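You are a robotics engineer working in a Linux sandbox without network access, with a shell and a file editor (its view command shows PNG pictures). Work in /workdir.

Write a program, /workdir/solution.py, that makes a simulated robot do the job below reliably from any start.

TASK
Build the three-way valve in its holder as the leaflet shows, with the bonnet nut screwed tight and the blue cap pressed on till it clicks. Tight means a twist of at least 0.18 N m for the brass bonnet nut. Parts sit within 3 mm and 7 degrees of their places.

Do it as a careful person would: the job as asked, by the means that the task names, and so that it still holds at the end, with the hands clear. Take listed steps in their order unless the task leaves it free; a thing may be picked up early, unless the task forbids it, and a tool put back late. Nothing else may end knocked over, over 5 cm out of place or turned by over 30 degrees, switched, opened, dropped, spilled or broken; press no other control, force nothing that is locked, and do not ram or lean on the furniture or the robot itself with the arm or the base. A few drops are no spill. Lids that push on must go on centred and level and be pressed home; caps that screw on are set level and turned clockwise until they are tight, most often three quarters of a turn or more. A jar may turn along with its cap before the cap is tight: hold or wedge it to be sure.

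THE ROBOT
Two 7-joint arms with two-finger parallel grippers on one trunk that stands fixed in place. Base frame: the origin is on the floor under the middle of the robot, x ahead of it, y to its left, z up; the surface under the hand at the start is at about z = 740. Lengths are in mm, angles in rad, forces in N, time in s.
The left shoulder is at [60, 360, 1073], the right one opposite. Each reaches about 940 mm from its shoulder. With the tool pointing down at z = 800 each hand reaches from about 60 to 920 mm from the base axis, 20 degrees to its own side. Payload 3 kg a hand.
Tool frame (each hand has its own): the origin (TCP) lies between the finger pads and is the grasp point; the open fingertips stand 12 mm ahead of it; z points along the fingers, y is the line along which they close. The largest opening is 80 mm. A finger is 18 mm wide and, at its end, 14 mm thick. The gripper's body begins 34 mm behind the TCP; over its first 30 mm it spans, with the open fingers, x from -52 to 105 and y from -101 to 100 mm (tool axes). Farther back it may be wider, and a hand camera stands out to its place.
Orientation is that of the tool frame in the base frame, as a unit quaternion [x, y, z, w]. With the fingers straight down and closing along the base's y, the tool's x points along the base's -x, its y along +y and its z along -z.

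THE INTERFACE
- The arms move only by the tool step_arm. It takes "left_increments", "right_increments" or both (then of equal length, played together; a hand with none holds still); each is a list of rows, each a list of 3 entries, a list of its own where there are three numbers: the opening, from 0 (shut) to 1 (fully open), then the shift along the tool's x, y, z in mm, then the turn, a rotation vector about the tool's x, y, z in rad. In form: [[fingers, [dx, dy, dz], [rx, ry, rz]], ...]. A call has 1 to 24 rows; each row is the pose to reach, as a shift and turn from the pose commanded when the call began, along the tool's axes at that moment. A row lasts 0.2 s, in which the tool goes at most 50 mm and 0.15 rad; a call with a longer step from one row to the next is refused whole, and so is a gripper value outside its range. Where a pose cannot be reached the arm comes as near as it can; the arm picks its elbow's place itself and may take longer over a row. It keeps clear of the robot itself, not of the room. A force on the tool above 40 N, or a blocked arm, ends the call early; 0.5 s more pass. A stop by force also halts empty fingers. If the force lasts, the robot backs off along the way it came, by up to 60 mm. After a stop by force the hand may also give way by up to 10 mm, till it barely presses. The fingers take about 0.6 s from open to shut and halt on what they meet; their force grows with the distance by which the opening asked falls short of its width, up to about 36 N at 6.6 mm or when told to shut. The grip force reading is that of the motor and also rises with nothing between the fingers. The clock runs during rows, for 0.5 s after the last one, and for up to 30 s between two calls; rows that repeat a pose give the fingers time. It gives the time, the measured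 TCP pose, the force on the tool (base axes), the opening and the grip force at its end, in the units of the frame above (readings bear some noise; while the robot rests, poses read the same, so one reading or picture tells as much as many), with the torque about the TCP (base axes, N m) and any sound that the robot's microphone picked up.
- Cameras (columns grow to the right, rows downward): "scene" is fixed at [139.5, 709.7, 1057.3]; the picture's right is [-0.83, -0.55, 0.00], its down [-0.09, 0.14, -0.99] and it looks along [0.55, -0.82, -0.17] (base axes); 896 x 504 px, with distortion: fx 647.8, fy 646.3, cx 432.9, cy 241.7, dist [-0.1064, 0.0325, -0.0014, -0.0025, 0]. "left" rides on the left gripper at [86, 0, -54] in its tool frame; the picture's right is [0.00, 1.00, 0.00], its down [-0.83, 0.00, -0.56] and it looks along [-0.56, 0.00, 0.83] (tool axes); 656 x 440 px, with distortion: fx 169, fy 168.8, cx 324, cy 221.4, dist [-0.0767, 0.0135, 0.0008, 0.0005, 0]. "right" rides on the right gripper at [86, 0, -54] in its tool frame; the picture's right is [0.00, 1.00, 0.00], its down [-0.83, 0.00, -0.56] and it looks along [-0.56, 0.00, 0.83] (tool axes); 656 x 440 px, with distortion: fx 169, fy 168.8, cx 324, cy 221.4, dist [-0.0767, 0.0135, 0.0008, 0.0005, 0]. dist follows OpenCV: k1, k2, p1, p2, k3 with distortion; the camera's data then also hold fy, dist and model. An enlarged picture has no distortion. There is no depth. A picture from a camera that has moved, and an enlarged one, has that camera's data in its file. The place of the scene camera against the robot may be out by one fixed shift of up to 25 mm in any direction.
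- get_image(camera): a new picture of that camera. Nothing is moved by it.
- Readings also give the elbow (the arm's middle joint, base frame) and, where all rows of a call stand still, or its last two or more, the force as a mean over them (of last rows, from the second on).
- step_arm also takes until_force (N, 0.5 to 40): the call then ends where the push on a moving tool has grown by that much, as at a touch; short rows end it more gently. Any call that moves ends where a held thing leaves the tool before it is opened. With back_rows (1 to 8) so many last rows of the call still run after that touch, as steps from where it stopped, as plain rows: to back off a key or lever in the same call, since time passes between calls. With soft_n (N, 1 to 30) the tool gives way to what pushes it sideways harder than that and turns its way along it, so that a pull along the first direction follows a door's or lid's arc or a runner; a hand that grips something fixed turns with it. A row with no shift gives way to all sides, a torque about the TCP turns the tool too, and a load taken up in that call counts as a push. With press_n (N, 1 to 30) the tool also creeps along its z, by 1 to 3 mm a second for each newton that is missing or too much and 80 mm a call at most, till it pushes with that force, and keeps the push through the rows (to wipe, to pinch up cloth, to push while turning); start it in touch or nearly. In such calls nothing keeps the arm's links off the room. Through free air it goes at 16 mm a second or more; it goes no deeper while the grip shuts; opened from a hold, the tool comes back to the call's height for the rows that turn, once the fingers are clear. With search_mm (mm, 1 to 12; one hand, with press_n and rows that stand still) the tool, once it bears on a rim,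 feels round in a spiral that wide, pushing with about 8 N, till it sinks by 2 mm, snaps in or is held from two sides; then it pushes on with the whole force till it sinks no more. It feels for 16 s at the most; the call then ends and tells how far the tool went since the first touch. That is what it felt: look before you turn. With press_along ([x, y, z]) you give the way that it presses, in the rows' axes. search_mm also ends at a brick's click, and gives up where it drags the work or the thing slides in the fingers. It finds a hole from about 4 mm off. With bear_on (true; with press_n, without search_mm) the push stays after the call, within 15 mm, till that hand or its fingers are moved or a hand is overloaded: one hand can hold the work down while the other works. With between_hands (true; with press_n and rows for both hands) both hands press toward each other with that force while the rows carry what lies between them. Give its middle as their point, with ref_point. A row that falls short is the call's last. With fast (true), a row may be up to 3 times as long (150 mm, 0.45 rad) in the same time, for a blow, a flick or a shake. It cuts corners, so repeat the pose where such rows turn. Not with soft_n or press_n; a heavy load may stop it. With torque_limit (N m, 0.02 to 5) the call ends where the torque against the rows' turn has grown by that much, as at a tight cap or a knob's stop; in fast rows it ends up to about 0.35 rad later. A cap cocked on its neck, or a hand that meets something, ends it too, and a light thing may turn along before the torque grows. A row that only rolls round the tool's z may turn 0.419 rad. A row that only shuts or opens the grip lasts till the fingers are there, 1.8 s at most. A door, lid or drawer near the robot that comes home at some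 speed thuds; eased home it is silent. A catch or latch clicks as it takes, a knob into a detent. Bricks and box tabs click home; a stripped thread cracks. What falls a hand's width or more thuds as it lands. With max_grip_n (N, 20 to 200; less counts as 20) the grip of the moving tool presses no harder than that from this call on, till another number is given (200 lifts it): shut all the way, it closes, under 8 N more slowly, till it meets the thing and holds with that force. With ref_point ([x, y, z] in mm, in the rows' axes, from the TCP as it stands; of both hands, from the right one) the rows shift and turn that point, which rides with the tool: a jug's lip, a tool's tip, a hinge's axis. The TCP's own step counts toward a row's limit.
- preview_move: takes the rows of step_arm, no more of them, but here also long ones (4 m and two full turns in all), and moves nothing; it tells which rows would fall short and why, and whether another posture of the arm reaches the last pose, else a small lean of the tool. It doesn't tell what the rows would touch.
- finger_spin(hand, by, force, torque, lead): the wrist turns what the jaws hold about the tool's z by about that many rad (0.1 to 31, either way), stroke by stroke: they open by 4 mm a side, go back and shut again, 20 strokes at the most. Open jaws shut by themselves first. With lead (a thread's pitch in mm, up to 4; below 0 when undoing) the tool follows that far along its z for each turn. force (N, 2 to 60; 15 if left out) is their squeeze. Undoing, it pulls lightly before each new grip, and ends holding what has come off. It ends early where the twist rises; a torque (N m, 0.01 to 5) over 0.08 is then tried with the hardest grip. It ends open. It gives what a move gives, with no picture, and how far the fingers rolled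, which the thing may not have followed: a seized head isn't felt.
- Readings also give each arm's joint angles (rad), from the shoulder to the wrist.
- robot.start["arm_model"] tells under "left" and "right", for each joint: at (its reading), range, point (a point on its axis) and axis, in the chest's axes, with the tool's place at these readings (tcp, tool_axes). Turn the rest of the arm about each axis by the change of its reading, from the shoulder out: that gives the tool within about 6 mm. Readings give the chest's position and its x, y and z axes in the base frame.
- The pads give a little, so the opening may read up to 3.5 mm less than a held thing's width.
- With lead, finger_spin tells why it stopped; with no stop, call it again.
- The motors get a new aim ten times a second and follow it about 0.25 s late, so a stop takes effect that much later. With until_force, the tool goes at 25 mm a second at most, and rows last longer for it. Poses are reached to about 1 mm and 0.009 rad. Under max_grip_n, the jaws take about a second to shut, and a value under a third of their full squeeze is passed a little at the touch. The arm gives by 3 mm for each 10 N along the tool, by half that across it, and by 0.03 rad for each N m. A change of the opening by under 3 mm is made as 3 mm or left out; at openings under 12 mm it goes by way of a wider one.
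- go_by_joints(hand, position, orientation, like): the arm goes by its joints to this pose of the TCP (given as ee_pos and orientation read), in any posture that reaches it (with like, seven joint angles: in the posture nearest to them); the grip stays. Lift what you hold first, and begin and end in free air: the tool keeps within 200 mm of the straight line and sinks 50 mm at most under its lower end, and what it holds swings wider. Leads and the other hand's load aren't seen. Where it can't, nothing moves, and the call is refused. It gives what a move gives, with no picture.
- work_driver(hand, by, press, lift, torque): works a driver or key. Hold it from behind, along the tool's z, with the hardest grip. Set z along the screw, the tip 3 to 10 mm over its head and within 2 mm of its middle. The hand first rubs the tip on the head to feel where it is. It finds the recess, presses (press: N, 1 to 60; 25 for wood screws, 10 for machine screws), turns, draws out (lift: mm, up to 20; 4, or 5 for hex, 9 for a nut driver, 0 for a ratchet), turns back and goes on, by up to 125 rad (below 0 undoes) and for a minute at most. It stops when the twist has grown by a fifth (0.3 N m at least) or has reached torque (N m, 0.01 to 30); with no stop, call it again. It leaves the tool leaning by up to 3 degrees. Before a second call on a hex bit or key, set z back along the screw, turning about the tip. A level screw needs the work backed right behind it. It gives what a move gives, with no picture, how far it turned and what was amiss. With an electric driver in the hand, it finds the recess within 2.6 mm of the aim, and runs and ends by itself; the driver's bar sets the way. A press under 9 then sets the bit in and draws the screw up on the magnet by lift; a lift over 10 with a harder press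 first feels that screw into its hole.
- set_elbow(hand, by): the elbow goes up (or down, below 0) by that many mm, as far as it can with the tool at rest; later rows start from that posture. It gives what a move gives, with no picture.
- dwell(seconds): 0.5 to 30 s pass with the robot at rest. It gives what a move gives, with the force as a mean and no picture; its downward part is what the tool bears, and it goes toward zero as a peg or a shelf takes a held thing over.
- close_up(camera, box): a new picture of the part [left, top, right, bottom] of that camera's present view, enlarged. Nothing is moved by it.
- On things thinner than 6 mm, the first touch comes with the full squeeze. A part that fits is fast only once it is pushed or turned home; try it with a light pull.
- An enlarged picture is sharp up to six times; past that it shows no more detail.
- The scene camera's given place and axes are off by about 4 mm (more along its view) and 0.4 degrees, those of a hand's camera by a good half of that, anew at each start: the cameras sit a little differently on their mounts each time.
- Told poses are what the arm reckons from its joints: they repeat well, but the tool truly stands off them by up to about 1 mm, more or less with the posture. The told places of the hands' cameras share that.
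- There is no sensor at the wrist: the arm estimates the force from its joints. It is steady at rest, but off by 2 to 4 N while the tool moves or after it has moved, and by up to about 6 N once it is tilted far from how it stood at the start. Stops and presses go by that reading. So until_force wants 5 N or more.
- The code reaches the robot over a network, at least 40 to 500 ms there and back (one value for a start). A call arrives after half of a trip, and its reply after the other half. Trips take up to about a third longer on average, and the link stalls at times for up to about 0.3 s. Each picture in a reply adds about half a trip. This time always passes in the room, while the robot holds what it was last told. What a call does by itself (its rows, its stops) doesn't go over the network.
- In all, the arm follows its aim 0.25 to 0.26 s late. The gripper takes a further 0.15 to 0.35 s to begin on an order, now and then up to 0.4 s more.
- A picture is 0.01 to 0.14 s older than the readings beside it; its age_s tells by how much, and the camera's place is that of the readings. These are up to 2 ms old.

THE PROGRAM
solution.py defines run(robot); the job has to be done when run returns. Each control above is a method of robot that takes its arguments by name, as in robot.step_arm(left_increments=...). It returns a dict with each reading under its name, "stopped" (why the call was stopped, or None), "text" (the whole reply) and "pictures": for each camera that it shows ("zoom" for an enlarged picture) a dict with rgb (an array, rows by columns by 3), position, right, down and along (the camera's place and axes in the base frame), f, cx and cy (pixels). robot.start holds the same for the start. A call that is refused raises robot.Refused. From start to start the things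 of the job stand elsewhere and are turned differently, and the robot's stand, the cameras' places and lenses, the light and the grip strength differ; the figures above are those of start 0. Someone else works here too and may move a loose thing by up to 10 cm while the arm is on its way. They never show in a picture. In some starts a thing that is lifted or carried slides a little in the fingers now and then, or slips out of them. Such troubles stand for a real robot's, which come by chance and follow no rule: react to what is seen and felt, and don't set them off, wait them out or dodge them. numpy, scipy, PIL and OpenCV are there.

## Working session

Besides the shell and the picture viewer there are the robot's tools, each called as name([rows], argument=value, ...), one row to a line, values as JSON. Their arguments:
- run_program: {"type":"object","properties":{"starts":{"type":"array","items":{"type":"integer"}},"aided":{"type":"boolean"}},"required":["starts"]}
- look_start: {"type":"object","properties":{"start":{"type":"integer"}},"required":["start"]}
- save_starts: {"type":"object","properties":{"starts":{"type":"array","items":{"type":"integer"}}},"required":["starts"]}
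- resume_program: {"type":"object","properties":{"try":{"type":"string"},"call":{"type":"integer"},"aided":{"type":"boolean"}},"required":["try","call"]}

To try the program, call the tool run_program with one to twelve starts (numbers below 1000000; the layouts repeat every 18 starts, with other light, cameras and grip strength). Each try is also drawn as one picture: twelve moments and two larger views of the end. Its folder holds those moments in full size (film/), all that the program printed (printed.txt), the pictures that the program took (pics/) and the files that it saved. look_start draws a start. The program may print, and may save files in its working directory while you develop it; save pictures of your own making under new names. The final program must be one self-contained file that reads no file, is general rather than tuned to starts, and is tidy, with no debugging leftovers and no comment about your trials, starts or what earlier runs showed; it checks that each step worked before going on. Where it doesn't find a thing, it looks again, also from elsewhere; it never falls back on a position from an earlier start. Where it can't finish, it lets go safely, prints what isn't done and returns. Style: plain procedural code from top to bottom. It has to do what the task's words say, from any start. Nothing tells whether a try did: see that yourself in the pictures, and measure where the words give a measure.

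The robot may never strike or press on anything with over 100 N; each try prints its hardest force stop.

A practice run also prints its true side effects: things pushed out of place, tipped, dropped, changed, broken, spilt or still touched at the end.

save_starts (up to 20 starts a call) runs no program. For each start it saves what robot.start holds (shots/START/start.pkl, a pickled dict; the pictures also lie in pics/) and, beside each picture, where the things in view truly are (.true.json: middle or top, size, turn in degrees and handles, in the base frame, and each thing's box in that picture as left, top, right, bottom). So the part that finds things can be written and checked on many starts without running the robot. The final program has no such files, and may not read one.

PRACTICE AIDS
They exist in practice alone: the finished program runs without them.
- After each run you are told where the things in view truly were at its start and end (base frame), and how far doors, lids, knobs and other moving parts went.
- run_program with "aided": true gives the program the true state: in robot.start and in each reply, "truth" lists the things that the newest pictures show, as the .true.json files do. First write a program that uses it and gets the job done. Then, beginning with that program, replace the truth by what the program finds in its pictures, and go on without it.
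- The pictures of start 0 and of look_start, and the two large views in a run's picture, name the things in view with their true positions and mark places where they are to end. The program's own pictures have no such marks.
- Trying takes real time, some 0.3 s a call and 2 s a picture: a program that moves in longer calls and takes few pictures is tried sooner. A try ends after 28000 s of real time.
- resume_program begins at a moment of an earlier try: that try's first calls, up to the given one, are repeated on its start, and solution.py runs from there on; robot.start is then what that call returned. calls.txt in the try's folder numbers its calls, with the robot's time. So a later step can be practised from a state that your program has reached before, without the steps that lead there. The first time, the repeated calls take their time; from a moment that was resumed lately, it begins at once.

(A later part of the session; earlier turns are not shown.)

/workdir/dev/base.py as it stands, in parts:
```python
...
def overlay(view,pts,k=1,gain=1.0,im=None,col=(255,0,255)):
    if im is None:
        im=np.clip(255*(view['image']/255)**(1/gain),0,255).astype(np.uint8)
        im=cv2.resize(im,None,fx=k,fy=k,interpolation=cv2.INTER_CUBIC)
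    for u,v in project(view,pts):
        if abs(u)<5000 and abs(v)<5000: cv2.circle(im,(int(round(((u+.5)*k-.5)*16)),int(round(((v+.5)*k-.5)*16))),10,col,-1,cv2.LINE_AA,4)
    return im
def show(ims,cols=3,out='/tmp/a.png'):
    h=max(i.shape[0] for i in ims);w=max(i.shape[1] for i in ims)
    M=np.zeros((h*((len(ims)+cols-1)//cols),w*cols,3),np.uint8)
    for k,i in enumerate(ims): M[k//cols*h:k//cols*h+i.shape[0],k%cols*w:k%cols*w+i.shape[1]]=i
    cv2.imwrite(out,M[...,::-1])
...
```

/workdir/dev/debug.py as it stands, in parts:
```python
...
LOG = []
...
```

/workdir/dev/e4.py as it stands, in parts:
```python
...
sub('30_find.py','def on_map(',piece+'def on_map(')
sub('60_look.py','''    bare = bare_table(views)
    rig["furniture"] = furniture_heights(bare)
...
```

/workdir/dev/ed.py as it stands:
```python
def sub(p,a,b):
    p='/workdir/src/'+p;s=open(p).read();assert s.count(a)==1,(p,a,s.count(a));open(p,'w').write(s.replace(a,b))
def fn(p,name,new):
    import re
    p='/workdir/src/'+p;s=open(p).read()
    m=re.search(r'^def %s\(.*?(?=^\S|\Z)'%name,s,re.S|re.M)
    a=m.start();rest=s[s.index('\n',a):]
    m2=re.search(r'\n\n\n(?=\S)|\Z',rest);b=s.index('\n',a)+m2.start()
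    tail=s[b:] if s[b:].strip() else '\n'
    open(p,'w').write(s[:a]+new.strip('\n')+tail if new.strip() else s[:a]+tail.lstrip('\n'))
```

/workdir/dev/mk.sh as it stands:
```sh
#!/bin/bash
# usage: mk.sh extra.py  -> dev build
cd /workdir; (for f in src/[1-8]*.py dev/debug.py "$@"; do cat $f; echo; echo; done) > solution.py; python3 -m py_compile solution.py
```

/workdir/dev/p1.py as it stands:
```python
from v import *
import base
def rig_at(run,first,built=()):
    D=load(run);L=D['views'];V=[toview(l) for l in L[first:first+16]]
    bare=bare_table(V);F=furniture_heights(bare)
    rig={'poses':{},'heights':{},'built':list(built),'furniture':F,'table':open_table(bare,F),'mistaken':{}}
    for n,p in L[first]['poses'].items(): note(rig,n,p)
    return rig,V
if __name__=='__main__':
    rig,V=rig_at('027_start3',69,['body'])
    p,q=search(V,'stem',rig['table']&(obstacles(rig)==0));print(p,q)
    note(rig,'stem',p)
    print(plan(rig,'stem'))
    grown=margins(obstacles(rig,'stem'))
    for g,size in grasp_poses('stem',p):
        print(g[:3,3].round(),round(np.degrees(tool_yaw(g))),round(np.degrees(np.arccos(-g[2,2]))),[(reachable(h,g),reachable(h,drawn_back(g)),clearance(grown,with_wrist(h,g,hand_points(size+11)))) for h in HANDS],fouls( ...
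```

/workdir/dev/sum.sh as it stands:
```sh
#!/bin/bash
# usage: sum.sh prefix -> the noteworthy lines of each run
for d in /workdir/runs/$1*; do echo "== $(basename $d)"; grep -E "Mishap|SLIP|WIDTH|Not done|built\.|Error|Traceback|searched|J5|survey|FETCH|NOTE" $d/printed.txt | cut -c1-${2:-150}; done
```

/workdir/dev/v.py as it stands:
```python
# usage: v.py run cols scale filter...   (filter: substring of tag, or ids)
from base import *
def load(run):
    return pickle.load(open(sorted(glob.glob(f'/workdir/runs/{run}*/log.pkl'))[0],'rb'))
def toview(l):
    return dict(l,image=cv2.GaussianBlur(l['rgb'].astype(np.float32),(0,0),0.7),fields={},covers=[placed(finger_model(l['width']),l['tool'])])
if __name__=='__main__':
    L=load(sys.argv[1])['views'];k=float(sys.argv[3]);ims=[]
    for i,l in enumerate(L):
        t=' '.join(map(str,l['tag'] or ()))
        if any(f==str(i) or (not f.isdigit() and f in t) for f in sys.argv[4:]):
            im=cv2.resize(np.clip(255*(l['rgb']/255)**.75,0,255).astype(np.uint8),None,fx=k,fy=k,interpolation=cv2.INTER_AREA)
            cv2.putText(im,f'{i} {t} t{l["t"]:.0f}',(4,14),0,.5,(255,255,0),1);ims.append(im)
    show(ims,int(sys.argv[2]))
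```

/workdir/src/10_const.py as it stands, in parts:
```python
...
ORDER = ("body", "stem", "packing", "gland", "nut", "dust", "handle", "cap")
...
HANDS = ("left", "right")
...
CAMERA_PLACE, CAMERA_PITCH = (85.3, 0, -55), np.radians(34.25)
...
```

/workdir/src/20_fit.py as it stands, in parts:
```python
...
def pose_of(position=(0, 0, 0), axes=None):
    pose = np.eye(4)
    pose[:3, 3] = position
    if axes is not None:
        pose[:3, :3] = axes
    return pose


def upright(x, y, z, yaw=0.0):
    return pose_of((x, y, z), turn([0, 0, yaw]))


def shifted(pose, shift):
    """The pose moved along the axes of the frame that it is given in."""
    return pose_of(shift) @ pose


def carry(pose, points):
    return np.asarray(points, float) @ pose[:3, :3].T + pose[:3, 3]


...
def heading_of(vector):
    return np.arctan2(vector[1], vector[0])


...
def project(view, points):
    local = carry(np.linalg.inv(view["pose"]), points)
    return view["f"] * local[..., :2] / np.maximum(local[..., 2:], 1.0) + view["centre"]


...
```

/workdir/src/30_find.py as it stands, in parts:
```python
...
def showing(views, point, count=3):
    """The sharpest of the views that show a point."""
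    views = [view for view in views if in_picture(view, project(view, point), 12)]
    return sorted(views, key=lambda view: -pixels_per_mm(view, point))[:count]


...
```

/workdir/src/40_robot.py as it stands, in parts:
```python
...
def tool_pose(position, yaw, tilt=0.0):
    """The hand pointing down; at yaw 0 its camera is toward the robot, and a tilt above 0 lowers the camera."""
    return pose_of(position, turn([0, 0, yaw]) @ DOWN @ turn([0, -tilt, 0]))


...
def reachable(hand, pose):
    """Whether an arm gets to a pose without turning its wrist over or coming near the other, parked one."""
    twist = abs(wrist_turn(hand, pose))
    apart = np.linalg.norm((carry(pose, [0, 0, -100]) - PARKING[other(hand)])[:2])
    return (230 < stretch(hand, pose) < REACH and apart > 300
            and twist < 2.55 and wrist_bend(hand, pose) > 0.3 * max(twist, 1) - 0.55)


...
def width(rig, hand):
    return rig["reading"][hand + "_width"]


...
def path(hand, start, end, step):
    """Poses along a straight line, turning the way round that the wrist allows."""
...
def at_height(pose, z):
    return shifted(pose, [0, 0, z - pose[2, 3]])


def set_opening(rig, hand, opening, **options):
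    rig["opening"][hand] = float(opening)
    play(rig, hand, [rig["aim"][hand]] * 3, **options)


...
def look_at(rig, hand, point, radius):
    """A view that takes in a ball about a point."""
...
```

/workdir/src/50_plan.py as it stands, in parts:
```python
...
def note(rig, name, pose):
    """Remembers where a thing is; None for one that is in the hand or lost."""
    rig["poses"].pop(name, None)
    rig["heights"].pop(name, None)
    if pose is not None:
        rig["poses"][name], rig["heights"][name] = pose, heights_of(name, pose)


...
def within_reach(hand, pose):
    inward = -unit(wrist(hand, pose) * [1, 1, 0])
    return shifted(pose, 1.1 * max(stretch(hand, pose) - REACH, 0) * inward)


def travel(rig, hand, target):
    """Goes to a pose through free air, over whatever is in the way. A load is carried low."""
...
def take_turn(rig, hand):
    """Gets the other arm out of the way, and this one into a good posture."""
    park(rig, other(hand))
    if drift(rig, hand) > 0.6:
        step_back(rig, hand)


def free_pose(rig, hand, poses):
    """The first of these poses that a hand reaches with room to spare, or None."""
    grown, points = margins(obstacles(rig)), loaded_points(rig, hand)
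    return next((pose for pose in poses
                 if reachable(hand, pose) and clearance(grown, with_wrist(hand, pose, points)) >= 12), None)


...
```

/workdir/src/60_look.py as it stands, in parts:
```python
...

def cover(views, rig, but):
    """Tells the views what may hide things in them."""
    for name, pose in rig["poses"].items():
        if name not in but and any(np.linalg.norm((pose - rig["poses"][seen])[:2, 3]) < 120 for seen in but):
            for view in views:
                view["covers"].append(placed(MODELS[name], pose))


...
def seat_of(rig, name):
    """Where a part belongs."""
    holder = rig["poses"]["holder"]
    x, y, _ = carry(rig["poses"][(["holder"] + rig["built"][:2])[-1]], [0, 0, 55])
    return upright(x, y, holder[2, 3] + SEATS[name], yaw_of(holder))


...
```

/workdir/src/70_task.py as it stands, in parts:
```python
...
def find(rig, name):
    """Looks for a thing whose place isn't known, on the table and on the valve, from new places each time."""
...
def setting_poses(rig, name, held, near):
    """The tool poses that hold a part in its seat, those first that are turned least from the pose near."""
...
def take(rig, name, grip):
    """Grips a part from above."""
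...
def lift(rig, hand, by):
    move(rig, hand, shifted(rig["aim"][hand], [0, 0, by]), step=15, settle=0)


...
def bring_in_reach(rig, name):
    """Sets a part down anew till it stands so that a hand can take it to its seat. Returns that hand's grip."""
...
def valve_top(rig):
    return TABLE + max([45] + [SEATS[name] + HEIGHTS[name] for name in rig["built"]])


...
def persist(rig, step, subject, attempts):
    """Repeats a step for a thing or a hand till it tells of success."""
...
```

run_program(starts=[36,37,38,39,40,41])

```text
start 36: the program ran to its end; ended at 702 s after 290 calls; force stops 0; side effects: none; picture: runs/031_start36/film.png
truly, at the start (base frame, mm): green-marked valve body middle [534.0, 86.0, 765.0], turned 141.0 degrees; steel valve stem middle [804.0, 126.0, 778.0], turned -88.0 degrees; white packing ring middle [766.0, 170.0, 744.0], turned 7.0 degrees; black steel gland middle [775.0, -259.0, 746.0], turned -145.0 degrees; yellow dust ring middle [680.0, 48.0, 744.0], turned -59.0 degrees; red wing handle middle [896.0, -324.0, 748.0], turned 165.0 degrees; brass bonnet nut middle [778.0, -149.0, 751.0], turned 55.0 degrees; blue stem cap middle [641.0, -229.0, 746.0], turned 50.0 degrees; plug stand middle [700.0, 200.0, 747.0], turned -90.0 degrees
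truly, at the end (base frame, mm): green-marked valve body middle [638.0, -81.0, 795.0], turned -90.0 degrees; steel valve stem middle [650.0, -81.0, 824.0], turned -90.0 degrees; white packing ring middle [650.0, -81.0, 814.0], turned -3.0 degrees; black steel gland middle [650.0, -81.0, 824.0], turned -152.0 degrees; yellow dust ring middle [650.0, -81.0, 838.0], turned -57.0 degrees; red wing handle middle [650.0, -80.0, 850.0], turned -90.0 degrees; brass bonnet nut middle [650.0, -81.0, 823.0], turned 35.0 degrees; blue stem cap middle [650.0, -81.0, 861.0], turned 100.0 degrees
                                                                                                                                                                                                                                                                                                                                                                                                                                                                                                                                                                                                                                                                                                                                                                                                                                                                                                                                                                                                                                                                                                                                                                                                                                                                                                                                                                                                                                                                                                                                                                                                                                                                                                                                                                                                                                                                                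                                                                                                                                                                                                                                                                                                                                                                                                                                                                                                                                                                                                                                                                                                                  =

start 37: the program ran to its end; ended at 649 s after 278 calls; force stops 0; side effects: none; picture: runs/031_start37/film.png
truly, at the start (base frame, mm): green-marked valve body middle [621.0, 152.0, 765.0], turned -5.0 degrees; steel valve stem middle [773.0, 116.0, 778.0], turned -98.0 degrees; white packing ring middle [519.0, 194.0, 744.0], turned -170.0 degrees; black steel gland middle [814.0, -18.0, 746.0], turned 107.0 degrees; yellow dust ring middle [630.0, -131.0, 744.0], turned -107.0 degrees; red wing handle middle [725.0, -264.0, 748.0], turned -78.0 degrees; brass bonnet nut middle [623.0, -57.0, 751.0], turned -157.0 degrees; blue stem cap middle [730.0, 143.0, 746.0], turned 143.0 degrees; plug stand middle [750.0, 300.0, 747.0], turned -90.0 degrees
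truly, at the end (base frame, mm): green-marked valve body middle [688.0, 20.0, 795.0], turned -91.0 degrees; steel valve stem middle [700.0, 20.0, 824.0], turned -92.0 degrees; white packing ring middle [700.0, 20.0, 814.0], turned 179.0 degrees; black steel gland middle [699.0, 20.0, 824.0], turned 114.0 degrees; yellow dust ring middle [700.0, 20.0, 838.0], turned -97.0 degrees; red wing handle middle [699.0, 20.0, 850.0], turned 89.0 degrees; brass bonnet nut middle [700.0, 20.0, 823.0], turned -177.0 degrees; blue stem cap middle [700.0, 20.0, 861.0], turned 53.0 degrees
                                                                                                                                                                                                                                                                                                                                                                                                                                                                                                                                                                                                                                                                                                                                                                                                                                                                                                                                                                                                                                                                                                                                                                                                                                                                                                                                                                                                                                                                                                                                                                                                                                                                                                                                                                                                                                                                                        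                                                                                                                                                                                                                                                                                                                                                                                                                                                                                                                                                                                                                                                                                                          =

start 38: the program ran to its end; ended at 582 s after 246 calls; force stops 0; side effects: none; picture: runs/031_start38/film.png
truly, at the start (base frame, mm): green-marked valve body middle [447.0, 78.0, 765.0], turned -9.0 degrees; steel valve stem middle [656.0, 248.0, 778.0], turned -96.0 degrees; white packing ring middle [713.0, 95.0, 744.0], turned 50.0 degrees; black steel gland middle [744.0, 238.0, 746.0], turned 11.0 degrees; yellow dust ring middle [642.0, -104.0, 744.0], turned -165.0 degrees; red wing handle middle [521.0, -218.0, 748.0], turned -68.0 degrees; brass bonnet nut middle [329.0, -198.0, 751.0], turned -16.0 degrees; blue stem cap middle [405.0, -384.0, 746.0], turned -117.0 degrees; plug stand middle [600.0, 200.0, 747.0], turned -90.0 degrees; leaflet middle [924.0, -56.0, 873.0], turned -96.0 degrees
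truly, at the end (base frame, mm): green-marked valve body middle [539.0, -80.0, 795.0], turned -90.0 degrees; steel valve stem middle [551.0, -80.0, 824.0], turned -90.0 degrees; white packing ring middle [551.0, -80.0, 814.0], turned 41.0 degrees; black steel gland middle [551.0, -80.0, 824.0], turned 21.0 degrees; yellow dust ring middle [550.0, -80.0, 838.0], turned -163.0 degrees; red wing handle middle [551.0, -80.0, 850.0], turned 90.0 degrees; brass bonnet nut middle [551.0, -80.0, 823.0], turned -56.0 degrees; blue stem cap middle [551.0, -80.0, 861.0], turned -26.0 degrees; plug stand middle [600.0, 200.0, 747.0], turned -90.0 degrees
                                                                                                                                                                                                                                                                                                                                                                                                                                                                                                                                                                                                                                                                                                                                                                                                                                                                                                                                                                                                                                                                                                                                                                                                                                                                                                                                                                                                                                                                                                                                                                                                                                                                                                                                                                                                                  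                                                                                                                                                                                                                                                                                                                                                                                                                                                                                                                                                                                                                                                                                                                                                                                =

start 39: the program ran to its end; ended at 705 s after 307 calls; force stops 0; side effects: none; picture: runs/031_start39/film.png
truly, at the start (base frame, mm): green-marked valve body middle [530.0, -2.0, 765.0], turned -105.0 degrees; steel valve stem middle [799.0, 53.0, 778.0], turned 4.0 degrees; white packing ring middle [774.0, -1.0, 744.0], turned 164.0 degrees; black steel gland middle [612.0, 2.0, 746.0], turned 172.0 degrees; yellow dust ring middle [597.0, -355.0, 744.0], turned -137.0 degrees; red wing handle middle [730.0, -62.0, 748.0], turned -16.0 degrees; brass bonnet nut middle [826.0, -74.0, 751.0], turned -110.0 degrees; blue stem cap middle [820.0, -226.0, 746.0], turned -53.0 degrees; plug stand middle [700.0, 150.0, 747.0], turned -90.0 degrees
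truly, at the end (base frame, mm): green-marked valve body middle [638.0, -130.0, 795.0], turned -91.0 degrees; steel valve stem middle [650.0, -130.0, 824.0], turned -91.0 degrees; white packing ring middle [650.0, -130.0, 814.0], turned -178.0 degrees; black steel gland middle [650.0, -130.0, 824.0], turned 170.0 degrees; yellow dust ring middle [650.0, -130.0, 838.0], turned -136.0 degrees; red wing handle middle [650.0, -130.0, 850.0], turned -90.0 degrees; brass bonnet nut middle [650.0, -131.0, 823.0], turned -175.0 degrees; blue stem cap middle [650.0, -130.0, 861.0], turned 27.0 degrees
                                                                                                                                                                                                                                                                                                                                                                                                                                                                                                                                                                                                                                                                                                                                                                                                                                                                                                                                                                                                                                                                                                                                                                                                                                                                                                                                                                                                                                                                                                                                                                                                                                                                                                                                                                                                                                                                     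                                                                                                                                                                                                                                                                                                                                                                                                                                                                                                                                                                                                                                                                                                                             =

start 40: the program ran to its end; ended at 677 s after 304 calls; force stops 0; side effects: none; picture: runs/031_start40/film.png
truly, at the start (base frame, mm): green-marked valve body middle [783.0, 343.0, 765.0], turned -173.0 degrees; steel valve stem middle [793.0, 106.0, 778.0], turned 41.0 degrees; white packing ring middle [823.0, -19.0, 744.0], turned 151.0 degrees; black steel gland middle [810.0, -106.0, 746.0], turned 97.0 degrees; yellow dust ring middle [806.0, -225.0, 744.0], turned 146.0 degrees; red wing handle middle [586.0, -261.0, 748.0], turned -96.0 degrees; brass bonnet nut middle [565.0, -91.0, 751.0], turned -17.0 degrees; blue stem cap middle [722.0, -182.0, 746.0], turned 91.0 degrees; plug stand middle [700.0, 300.0, 747.0], turned -90.0 degrees
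truly, at the end (base frame, mm): green-marked valve body middle [638.0, 20.0, 795.0], turned -90.0 degrees; steel valve stem middle [650.0, 20.0, 824.0], turned -90.0 degrees; white packing ring middle [650.0, 20.0, 814.0], turned 165.0 degrees; black steel gland middle [650.0, 20.0, 824.0], turned 105.0 degrees; yellow dust ring middle [650.0, 20.0, 838.0], turned 137.0 degrees; red wing handle middle [650.0, 20.0, 850.0], turned -90.0 degrees; brass bonnet nut middle [650.0, 20.0, 823.0], turned -53.0 degrees; blue stem cap middle [650.0, 20.0, 861.0], turned 160.0 degrees; plug stand middle [700.0, 300.0, 747.0], turned -90.0 degrees
                                                                                                                                                                                                                                                                                                                                                                                                                                                                                                                                                                                                                                                                                                                                                                                                                                                                                                                                                                                                                                                                                                                                                                                                                                                                                                                                                                                                                                                                                                                                                                                                                                                                                                                                                                                                                        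                                                                                                                                                                                                                                                                                                                                                                                                                                                                                                                                                                                                                                                                                                                                                                          =

start 41: the program ran to its end; ended at 1614 s after 818 calls; force stops 0; side effects: none; picture: runs/031_start41/film.png
truly, at the start (base frame, mm): green-marked valve body middle [796.0, 10.0, 765.0], turned 34.0 degrees; steel valve stem middle [680.0, 226.0, 778.0], turned 135.0 degrees; white packing ring middle [657.0, -13.0, 744.0], turned 141.0 degrees; black steel gland middle [533.0, -116.0, 746.0], turned -24.0 degrees; yellow dust ring middle [722.0, -268.0, 744.0], turned 97.0 degrees; red wing handle middle [623.0, -299.0, 748.0], turned 73.0 degrees; brass bonnet nut middle [749.0, -135.0, 751.0], turned -179.0 degrees; blue stem cap middle [596.0, -473.0, 746.0], turned -102.0 degrees; plug stand middle [700.0, 150.0, 747.0], turned -90.0 degrees
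truly, at the end (base frame, mm): green-marked valve body middle [638.0, -131.0, 795.0], turned -91.0 degrees; steel valve stem middle [650.0, -131.0, 824.0], turned -93.0 degrees; white packing ring middle [650.0, -131.0, 814.0], turned 129.0 degrees; black steel gland middle [650.0, -131.0, 824.0], turned -18.0 degrees; yellow dust ring middle [692.0, -190.0, 756.0], turned 105.0 degrees; red wing handle middle [623.0, -299.0, 748.0], turned 73.0 degrees; brass bonnet nut middle [650.0, -131.0, 823.0], turned 148.0 degrees; blue stem cap middle [596.0, -473.0, 746.0], turned -102.0 degrees
                                                                                                                                                                                                                                                                                                                                                                                                                                                                                                                                                                                                                                                                                                                                                                                                                                                                                                                                                                                                                                                                                                                                                                                                                                                                                                                                                                                                                                                                                                                                                                                                                                                                                                                                                                                                                                                                       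                                                                                                                                                                                                                                                                                                                                                                                                                                                                                                                                                                                                                                                                                                                           =
```

```bash
cd /workdir; dev/sum.sh 031 170 | grep -v J5; grep -n -A28 "SLIP" runs/031_start41/printed.txt | cut -c1-170 | head -60; grep -h -A1 posture runs/031*/printed.txt | head -20
```

```text
== 031_start36
t85 handle right FETCH tilt 34 yaw 18 table [ 895.4 -324.9  740.9] yaw 164.9 lean 0.0 0.89
Mishap: the nut can't be seen or got at where it was thought to be.
  searched nut short -0.2 off [3.7 0.2]
  searched handle short -0.4 off [0.2 1.6]
The valve is built.
== 031_start37
t83 gland right FETCH tilt 14 yaw 30 table [815.2 -19.1 740.3] yaw 0.0 lean 0.0 0.9
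t123 cap left FETCH tilt 25 yaw -60 table [730.2 142.7 740.4] yaw -0.0 lean 0.0 0.96
The valve is built.
== 031_start38
survey packing [715.2  96.9 740. ] yaw 0.0 lean 0.0 0.65
  searched nut short 0.3 off [-0.1  1.9]
  searched handle short 0.4 off [1.2 1.1]
The valve is built.
== 031_start39
t92 stem left FETCH tilt 20 yaw 0 table [798.9  53.7 740. ] yaw 2.4 lean 0.0 0.76
t140 packing right FETCH tilt 20 yaw 80 table [773.2  -1.2 740.6] yaw 0.0 lean 0.0 0.87
t170 nut right FETCH tilt 25 yaw -21 table [825.5 -73.8 741. ] yaw 9.7 lean 0.0 0.92
The valve is built.
== 031_start40
t80 packing right FETCH tilt 20 yaw 30 table [823.4 -18.7 740.5] yaw -0.0 lean 0.0 0.95
t108 gland right FETCH tilt 20 yaw 20 table [ 811.7 -106.5  740.2] yaw 0.0 lean 0.0 0.88
Mishap: the packing can't be seen or got at where it was thought to be.
  searched dust short -0.4 off [ 0.1 -1.2]
The valve is built.
== 031_start41
t100 body left FETCH tilt 25 yaw 3 table [789.3  20.4 739.8] yaw 33.6 lean 0.0 0.84
  searched nut short 0.3 off [1.8 2.5]
  SLIP dust after 1.6 s moved [ 1.  1. 28.]
Mishap: the dust has slipped out of the hand.
  SLIP dust after 4.5 s moved [-23.  81. 157.]
Mishap: the dust has slipped out of the hand.
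survey dust None 0.48
survey dust None 0
survey dust None 0
Mishap: the dust isn't found.
survey dust None 0.48
survey dust None 0
survey dust None 0
Mishap: the dust isn't found.
survey dust None 0.48
survey dust None 0
survey dust None 0
Mishap: the dust isn't found.
survey dust None 0.46
survey dust None 0
survey dust None 0
Mishap: the dust isn't found.
survey dust None 0.47
survey dust None 0
survey dust None 0
Mishap: the dust isn't found.
survey dust None 0.48
survey dust None 0
survey dust None 0
Mishap: the dust isn't found.
survey dust None 0.49
survey dust None 0
survey dust None 0
Mishap: the dust isn't found.
Not done: the dust could not be put in. Still to go in: dust, handle, cap.
77:  SLIP dust after 1.6 s moved [ 1.  1. 28.]
78-  t541 r  [721.9, -268.8, 781.2] F [1.3, -1.7, -1.1] w 0.0 ['stopped in row 2 (right hand): the held thing left the tool']
79-Mishap: the dust has slipped out of the hand.
80-  posture left (750, 210, 1030) [0.037, 0.534, 0.232, 1.438, -0.131, 1.183, 0.29]
81-       -> [0.215, 0.531, 0.0, 1.422, 0.002, 1.187, 0.215]
82-  posture left (380, 430, 1000) [0.005, -0.621, -0.237, 2.841, -0.169, 0.913, -0.091]
83-       -> [-0.293, -0.613, 0.079, 2.847, 0.063, 0.906, -0.265]
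84-  rests [(0.88, 0), (0.5, 89)]
85-t591 dust right direct tilt 0 yaw -10 table [ 714.6 -272.3  740.3] yaw 0.0 lean 0.0 0.88
86:  SLIP dust after 4.5 s moved [-23.  81. 157.]
87-  t605 r  [691.2, -191.1, 910.7] F [0.4, -0.2, -1.0] w 0.0 ['heard: thud', 'stopped in row 11 (right hand): the held thing left the tool']
88-Mishap: the dust has slipped out of the hand.
89-  posture right (380, -410, 1000) [0.11, -0.642, -0.284, 2.852, -0.209, 0.922, 0.005]
90-       -> [-0.061, -0.627, -0.103, 2.855, -0.072, 0.911, -0.103]
91-  posture left (750, 210, 1030) [-0.012, 0.546, 0.295, 1.426, -0.161, 1.19, 0.302]
92-       -> [0.208, 0.531, 0.007, 1.421, -0.003, 1.192, 0.216]
93-survey dust None 0.48
94-  valve [ 650.5 -130.3  739.4] yaw -90.0 lean 0.0 0.69
95-  on valve dust [-1.7 -1.4  2.6] yaw -0.0 lean 0.2 [0.28, 0.3, 0.26, 0.16, 0.1, 0.07]
96-  posture left (380, 430, 1000) [-0.007, -0.627, -0.22, 2.843, -0.161, 0.923, -0.089]
97-       -> [-0.284, -0.616, 0.073, 2.85, 0.052, 0.902, -0.257]
98-  posture right (420, -150, 1000) [0.288, -0.3, 0.241, 2.583, 0.093, 0.855, 0.457]
99-       -> [0.403, -0.297, 0.124, 2.587, 0.049, 0.852, 0.492]
100-survey dust None 0
101-  valve [ 649.3 -131.5  739.3] yaw -90.2 lean 0.0 0.63
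102-  on valve dust [ 0.2 -0.7  8.6] yaw 0.0 lean 0.1 [0.17, 0.22, 0.21, 0.19, 0.18, 0.11]
103-  posture left (680, 280, 1030) [-0.12, 0.279, 0.271, 1.82, -0.082, 1.056, 0.182]
104-       -> [0.244, 0.271, -0.127, 1.822, 0.042, 1.056, 0.101]
105-survey dust None 0
106-  posture left (380, 430, 1000) [0.059, -0.634, -0.291, 2.845, -0.223, 0.918, -0.042]
107-       -> [-0.288, -0.609, 0.079, 2.845, 0.056, 0.908, -0.258]
108-  valve [ 649.4 -131.4  739.1] yaw -90.2 lean 0.0 0.68
109-  on valve dust [-0.1  1.4 -3.2] yaw -0.0 lean 0.0 [0.23, 0.22, 0.22, 0.18, 0.15, 0.13]
110-Mishap: the dust isn't found.
111-  posture right (380, -410, 1000) [0.059, -0.63, -0.227, 2.852, -0.168, 0.916, -0.024]
112-       -> [-0.056, -0.627, -0.11, 2.857, -0.079, 0.911, -0.096]
113-  posture left (750, 210, 1030) [-0.009, 0.545, 0.29, 1.422, -0.161, 1.192, 0.3]
114-       -> [0.211, 0.532, 0.003, 1.421, -0.003, 1.19, 0.216]
  posture left (380, 430, 1000) [-0.012, -0.621, -0.215, 2.843, -0.155, 0.911, -0.093]
       -> [-0.286, -0.613, 0.075, 2.847, 0.058, 0.908, -0.262]
--
  posture left (380, 430, 1000) [0.087, -0.63, -0.323, 2.836, -0.239, 0.92, -0.037]
       -> [-0.286, -0.613, 0.077, 2.848, 0.056, 0.904, -0.255]
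--
  posture left (640, 300, 1000) [-0.138, 0.187, 0.251, 2.023, -0.059, 0.942, 0.147]
       -> [0.18, 0.182, -0.08, 2.026, 0.017, 0.939, 0.094]
  posture left (380, 430, 1000) [-0.023, -0.616, -0.209, 2.847, -0.148, 0.904, -0.103]
       -> [-0.29, -0.611, 0.082, 2.845, 0.058, 0.908, -0.26]
--
  posture left (380, 430, 1000) [-0.017, -0.621, -0.211, 2.841, -0.157, 0.918, -0.096]
       -> [-0.29, -0.609, 0.08, 2.845, 0.056, 0.908, -0.26]
--
  posture left (640, 300, 1000) [-0.199, 0.183, 0.312, 2.04, -0.066, 0.92, 0.147]
       -> [0.164, 0.182, -0.063, 2.026, 0.012, 0.937, 0.093]
--
  posture left (380, 430, 1000) [-0.017, -0.621, -0.209, 2.848, -0.159, 0.908, -0.091]
       -> [-0.274, -0.613, 0.065, 2.848, 0.044, 0.904, -0.248]
--
```

View /workdir/runs/031_start41/film.png

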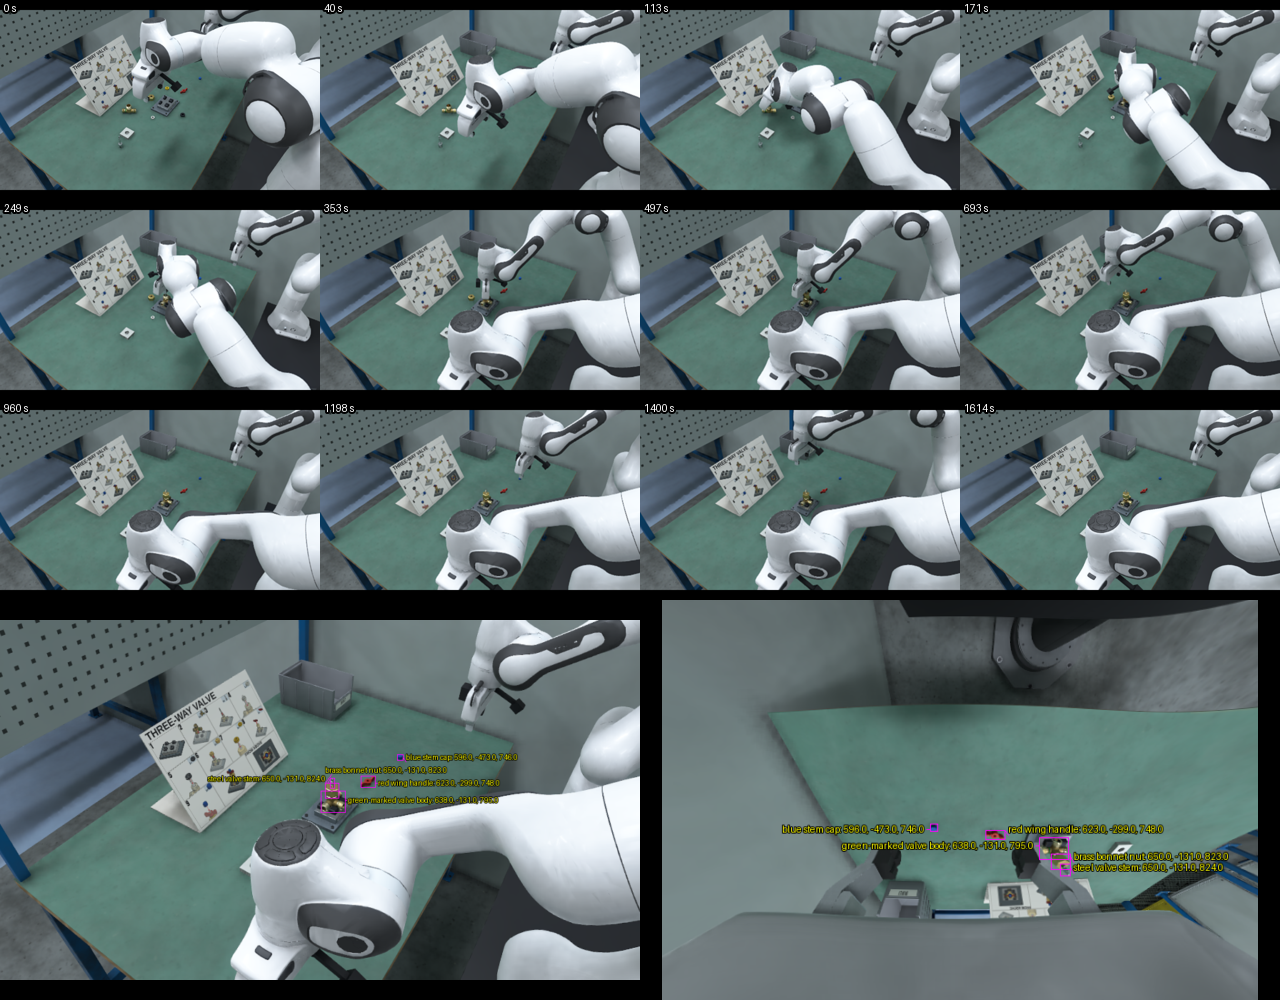

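```bash
cd /workdir; cat dev/x_tumble.py | head -50; python3 - <<'E'
import json,glob
f=sorted(glob.glob('shots/*/pics/*.true.json'))[:1];print(f);print(json.dumps(json.load(open(f[0])))[:900])
E
cd dev; python3 - <<'E'
from p1 import *
L=load('031_start41')['views'];ims=[]
ids=[i for i,l in enumerate(L) if l['tag']==('dust','after')][:2];print(ids)
i0=ids[0]-16
V=[toview(l) for l in L[i0:i0+16]]
p=np.array([692,-190,756.])
for v in showing(V,p,4):
    u=project(v,p).astype(int);im=overlay(v,[p],2,1.2);im=np.pad(im,((250,250),(250,250),(0,0)));ims.append(im[u[1]*2+30:u[1]*2+470,u[0]*2:u[0]*2+500])
for i in ids: ims.append(overlay(toview(L[i]),[p],1,1.2))
show(ims,3)
E
```

```text
RNG = np.random.default_rng()
NAMES = {"green-marked valve body": "body", "steel valve stem": "stem", "white packing ring": "packing", "black steel gland": "gland", "yellow dust ring": "dust", "red wing handle": "handle", "brass bonnet nut": "nut", "blue stem cap": "cap"}
def toss(rig, name):
    find_again(rig, name)
    grip = approach(rig, name); hand = grip[0]
    take(rig, name, *grip); lift(rig, hand, 28)
    pose = rig["aim"][hand]
    for _ in range(200):
        a = RNG.uniform(0.6, 1.3) * RNG.choice([-1, 1])
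        xy = pose[:2, 3] * [.6, 1] + [210, 0] + RNG.uniform(-40, 40, 2)
        goal = tool_pose([*xy, RNG.uniform(860, 930)], tool_yaw(pose) + RNG.uniform(-.5, .5), a)
        if reachable(hand, goal) and free_pose(rig, hand, [goal]) is not None and np.linalg.norm(xy - rig['poses']['holder'][:2, 3]) > 150: break
    else:
        goal = shifted(pose, [0, 0, 90])
    travel(rig, hand, goal)
    rig["held"][hand] = None
    set_opening(rig, hand, 80)
    print('NOTE dropped', name, 'from', goal[:3, 3].round(), round(a, 2))
    travel(rig, hand, tool_pose([*goal[:2, 3], 980], 0))
    return True
def build(rig):
    for hand in HANDS:
        travel(rig, hand, tool_pose([480, 210 * SIDE[hand], 1000], 0))
        calibrate(rig, hand)
    survey(rig, list(LOOKS))
    for name in ORDER[::-1]:
        persist(rig, toss, name, 2)
    rig['tag'] = ('survey',)
    survey(rig, ['stand'])
    truth = {}
    for cam in ('scene', 'left', 'right'):
        T = rig['robot'].get_image(camera=cam)['truth']
        for t in T['things'] if isinstance(T, dict) else T:
            if t['name'] in NAMES: truth[NAMES[t['name']]] = t
    rig['aim']['truth'] = truth
    print('NOTE', {n: (t['centre'], t['tilt']) for n, t in truth.items()})
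    for name, t in truth.items():
        c = np.array(t['centre'])
        hand = 'left' if c[1] > 0 else 'right'
        try:
            take_turn(rig, hand)
            rig['opening'][hand] = 80.0
            hover = free_pose(rig, hand, [tool_pose([c[0], c[1], z], bearing(hand, pose_of(c)), tilt) for z in (810 + 25 * (name == 'body'), 850, 900) for tilt in (0, .3, .5)])
            rig['tag'] = (name, 'tumbled')
            two_views(rig, hand, hover, c, max(LOOKS[name][1], HEIGHTS[name] / 2) + 30)
        except Exception as e: print('NOTE', name, e)
['shots/0/pics/000_left.true.json']
{"time_s": 0.0, "things": [{"name": "green-marked valve body", "centre": [534.0, 86.0, 765.0], "size": [76.0, 52.0, 51.0], "yaw": 141.0, "tilt": 0, "foot_top_z": [740.0, 791.0], "box": [213, 73, 253, 118]}, {"name": "steel valve stem", "centre": [804.0, 126.0, 778.0], "size": [19.0, 19.0, 76.0], "yaw": -88.0, "tilt": 0, "foot_top_z": [740.0, 816.0], "box": [269, 210, 280, 230]}, {"name": "white packing ring", "centre": [766.0, 170.0, 744.0], "size": [19.0, 19.0, 8.0], "yaw": 7.0, "tilt": 0, "foot_top_z": [740.0, 748.0], "box": [287, 198, 295, 206]}, {"name": "black steel gland", "centre": [775.0, -259.0, 746.0], "size": [26.0, 26.0, 12.0], "yaw": -145.0, "tilt": 0, "foot_top_z": [740.0, 752.0], "box": [140, 202, 152, 211]}, {"name": "yellow dust ring", "centre": [680.0, 48.0, 744.0], "size": [24.0, 24.0, 8.0], "yaw": -59.0, "tilt": 0, "foot_top_z": [740.0, 748.0], "box": [232, 166, 244, 
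[108, 109]
```

View /tmp/a.png

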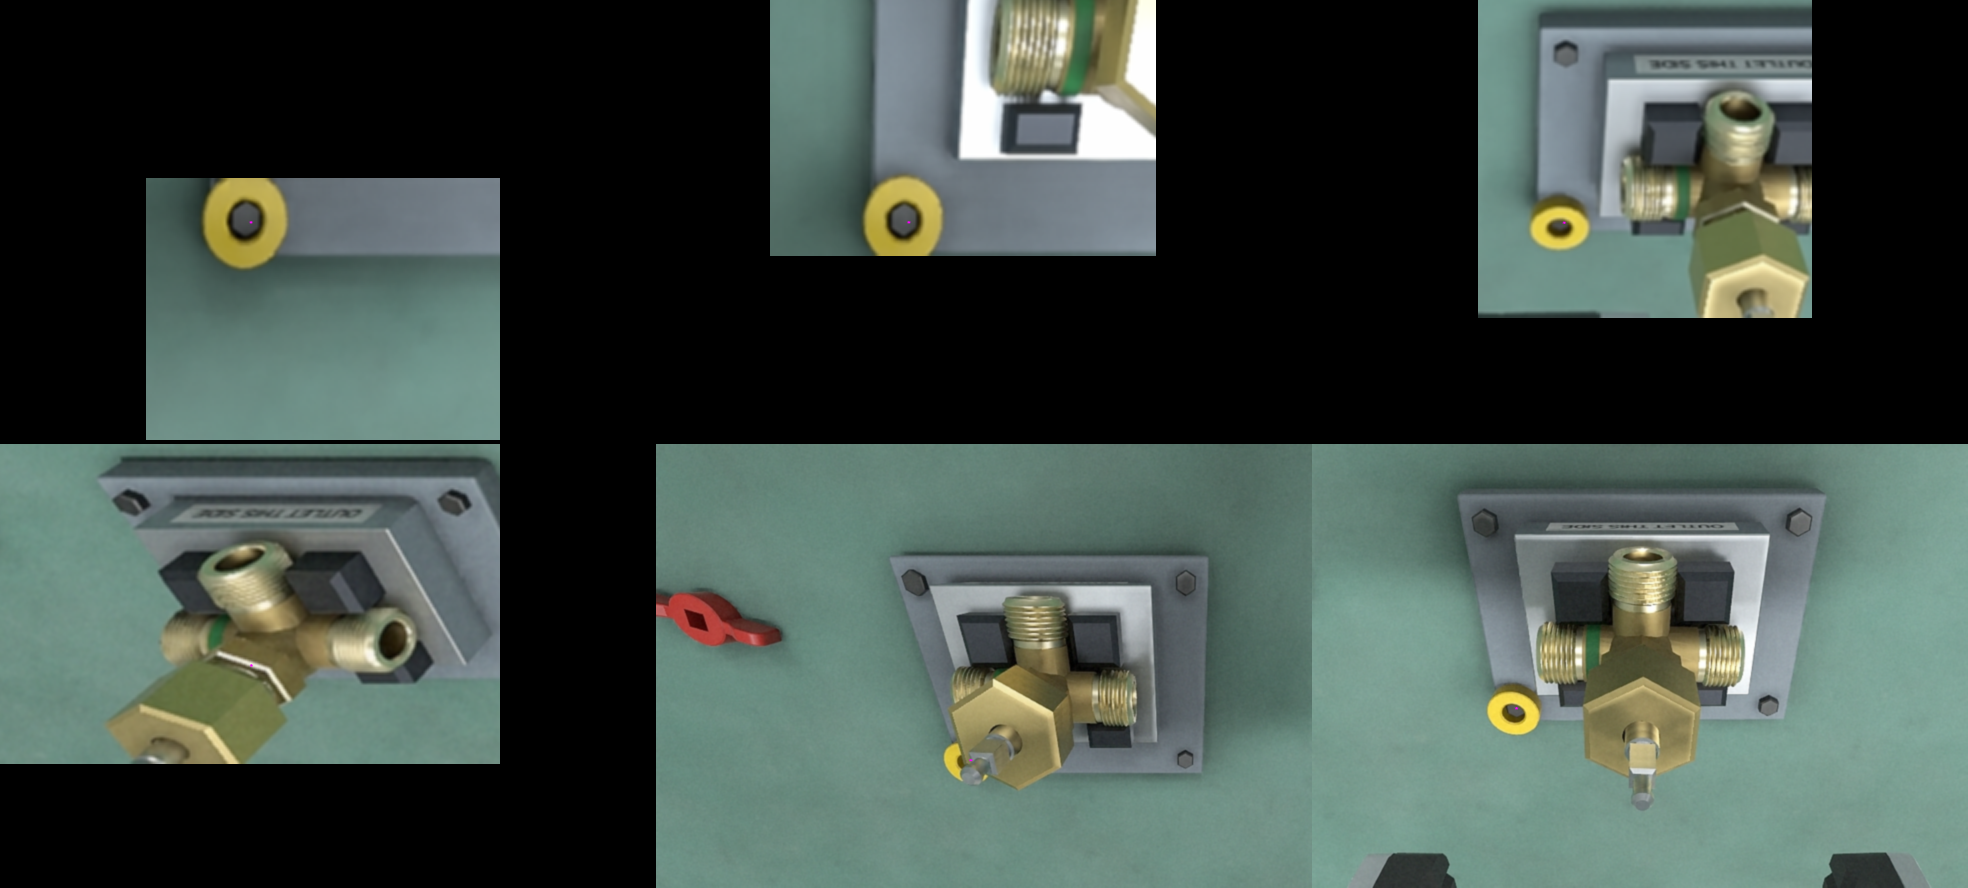

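```bash
cd /workdir && python3 - <<'E'
import sys;sys.path.insert(0,'dev')
from ed import *
sub('60_look.py','''def cover(views''','''def views_round(rig):
    """Views of the holder from over its four corners."""
    holder, views = rig["poses"]["holder"], []
    hand = "left" if holder[1, 3] > 0 else "right"
    take_turn(rig, hand)
    rig["opening"][hand] = 80.0
    for x, y in ((-60, -45), (60, -45), (60, 45), (-60, 45)):
        eye = carry(holder, [x, y, 215])
        inward = heading_of(holder[:3, 3] - eye)
        poses = [tool_pose(eye, inward + angle) @ pose_of(-np.array(CAMERA_PLACE)) for angle in (0, 0.6, -0.6, 1.1, -1.1)]
        stand = free_pose(rig, hand, poses)
        if stand is not None:
            travel(rig, hand, stand)
            views.append(look_at(rig, hand, carry(holder, [0, 0, 25]), 95))
    return views


def cover(views''')
E
cat > dev/x_land.py <<'E'
RNG = np.random.default_rng()
NAMES = {"green-marked valve body": "body", "steel valve stem": "stem", "white packing ring": "packing", "black steel gland": "gland", "yellow dust ring": "dust", "red wing handle": "handle", "brass bonnet nut": "nut", "blue stem cap": "cap"}
def truth_now(rig):
    truth = {}
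    for cam in ('scene', 'left', 'right'):
        T = rig['robot'].get_image(camera=cam)['truth']
        for t in T['things'] if isinstance(T, dict) else T:
            if t['name'] in NAMES: truth[NAMES[t['name']]] = t
    return truth
def toss(rig, name):
    for k in range(3):
        find(rig, name)
        grip = bring_in_reach(rig, name); hand = grip['hand']
        take(rig, name, grip); lift(rig, hand, 28)
        goal = [g for g in setting_poses(rig, name, rig["held"][hand][1], rig["aim"][hand]) if reachable(hand, g)][0]
        r, a = RNG.uniform(12, 75), RNG.uniform(0, 6.3)
        d = np.array([r * np.cos(a), r * np.sin(a), valve_top(rig) + 28 - seat_of(rig, name)[2, 3]])
        travel(rig, hand, within_reach(hand, shifted(goal, d)))
        rig["held"][hand] = None
        set_opening(rig, hand, width(rig, hand) + 10)
        rig['stem known'] = False
        lift(rig, hand, 30)
        rig['tag'] = (name, 'landed', len(LOG))
        first = len(LOG)
        views_round(rig)
        t = truth_now(rig).get(name)
        H = rig['poses']['holder']
        for l in LOG[first:]: l['truth'] = t; l['built'] = list(rig['built'])
        if t is None:
            print('NOTE', name, 'unseen'); return True
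        c = np.array(t['centre'])
        print('NOTE', name, 'from', (H[:3, :3].T @ d).round(), 'lands', carry(np.linalg.inv(H), c).round(), 'tilt', t['tilt'], 'foot', t['foot_top_z'][0] - 740, 'views', first, len(LOG))
        if t['tilt'] > 3 or t['foot_top_z'][0] > 741: 
            if name not in ('body', 'stem'): note(rig, name, upright(c[0], c[1], t['foot_top_z'][0]))
            return True
        note(rig, name, upright(c[0], c[1], 740, np.radians(t['yaw'])) @ upright(0, 12 * (name == 'body'), 0))
    return True
def build(rig):
    for hand in HANDS: persist(rig, get_ready, hand, 2)
    persist(rig, find, "holder", 2)
    for name in ORDER[1:]: persist(rig, fetch, name, 2)
    n = [2, 2, 2, 5, 5, 0, 1][int(abs(rig['poses']['cap'][0, 3] * 1000)) % 7]
    for name in ORDER[:n]:
        if not persist(rig, install, name, 3): return 'install'
        note(rig, name, at_height(rig["poses"][name], seat_of(rig, name)[2, 3])); rig["built"].append(name)
    print('NOTE built', n)
    for name in ORDER[n:] if n > 1 else ORDER[n:n + 1]:
        persist(rig, toss, name, 1)
E
dev/mk.sh dev/x_land.py
```

```text
(no output)
```

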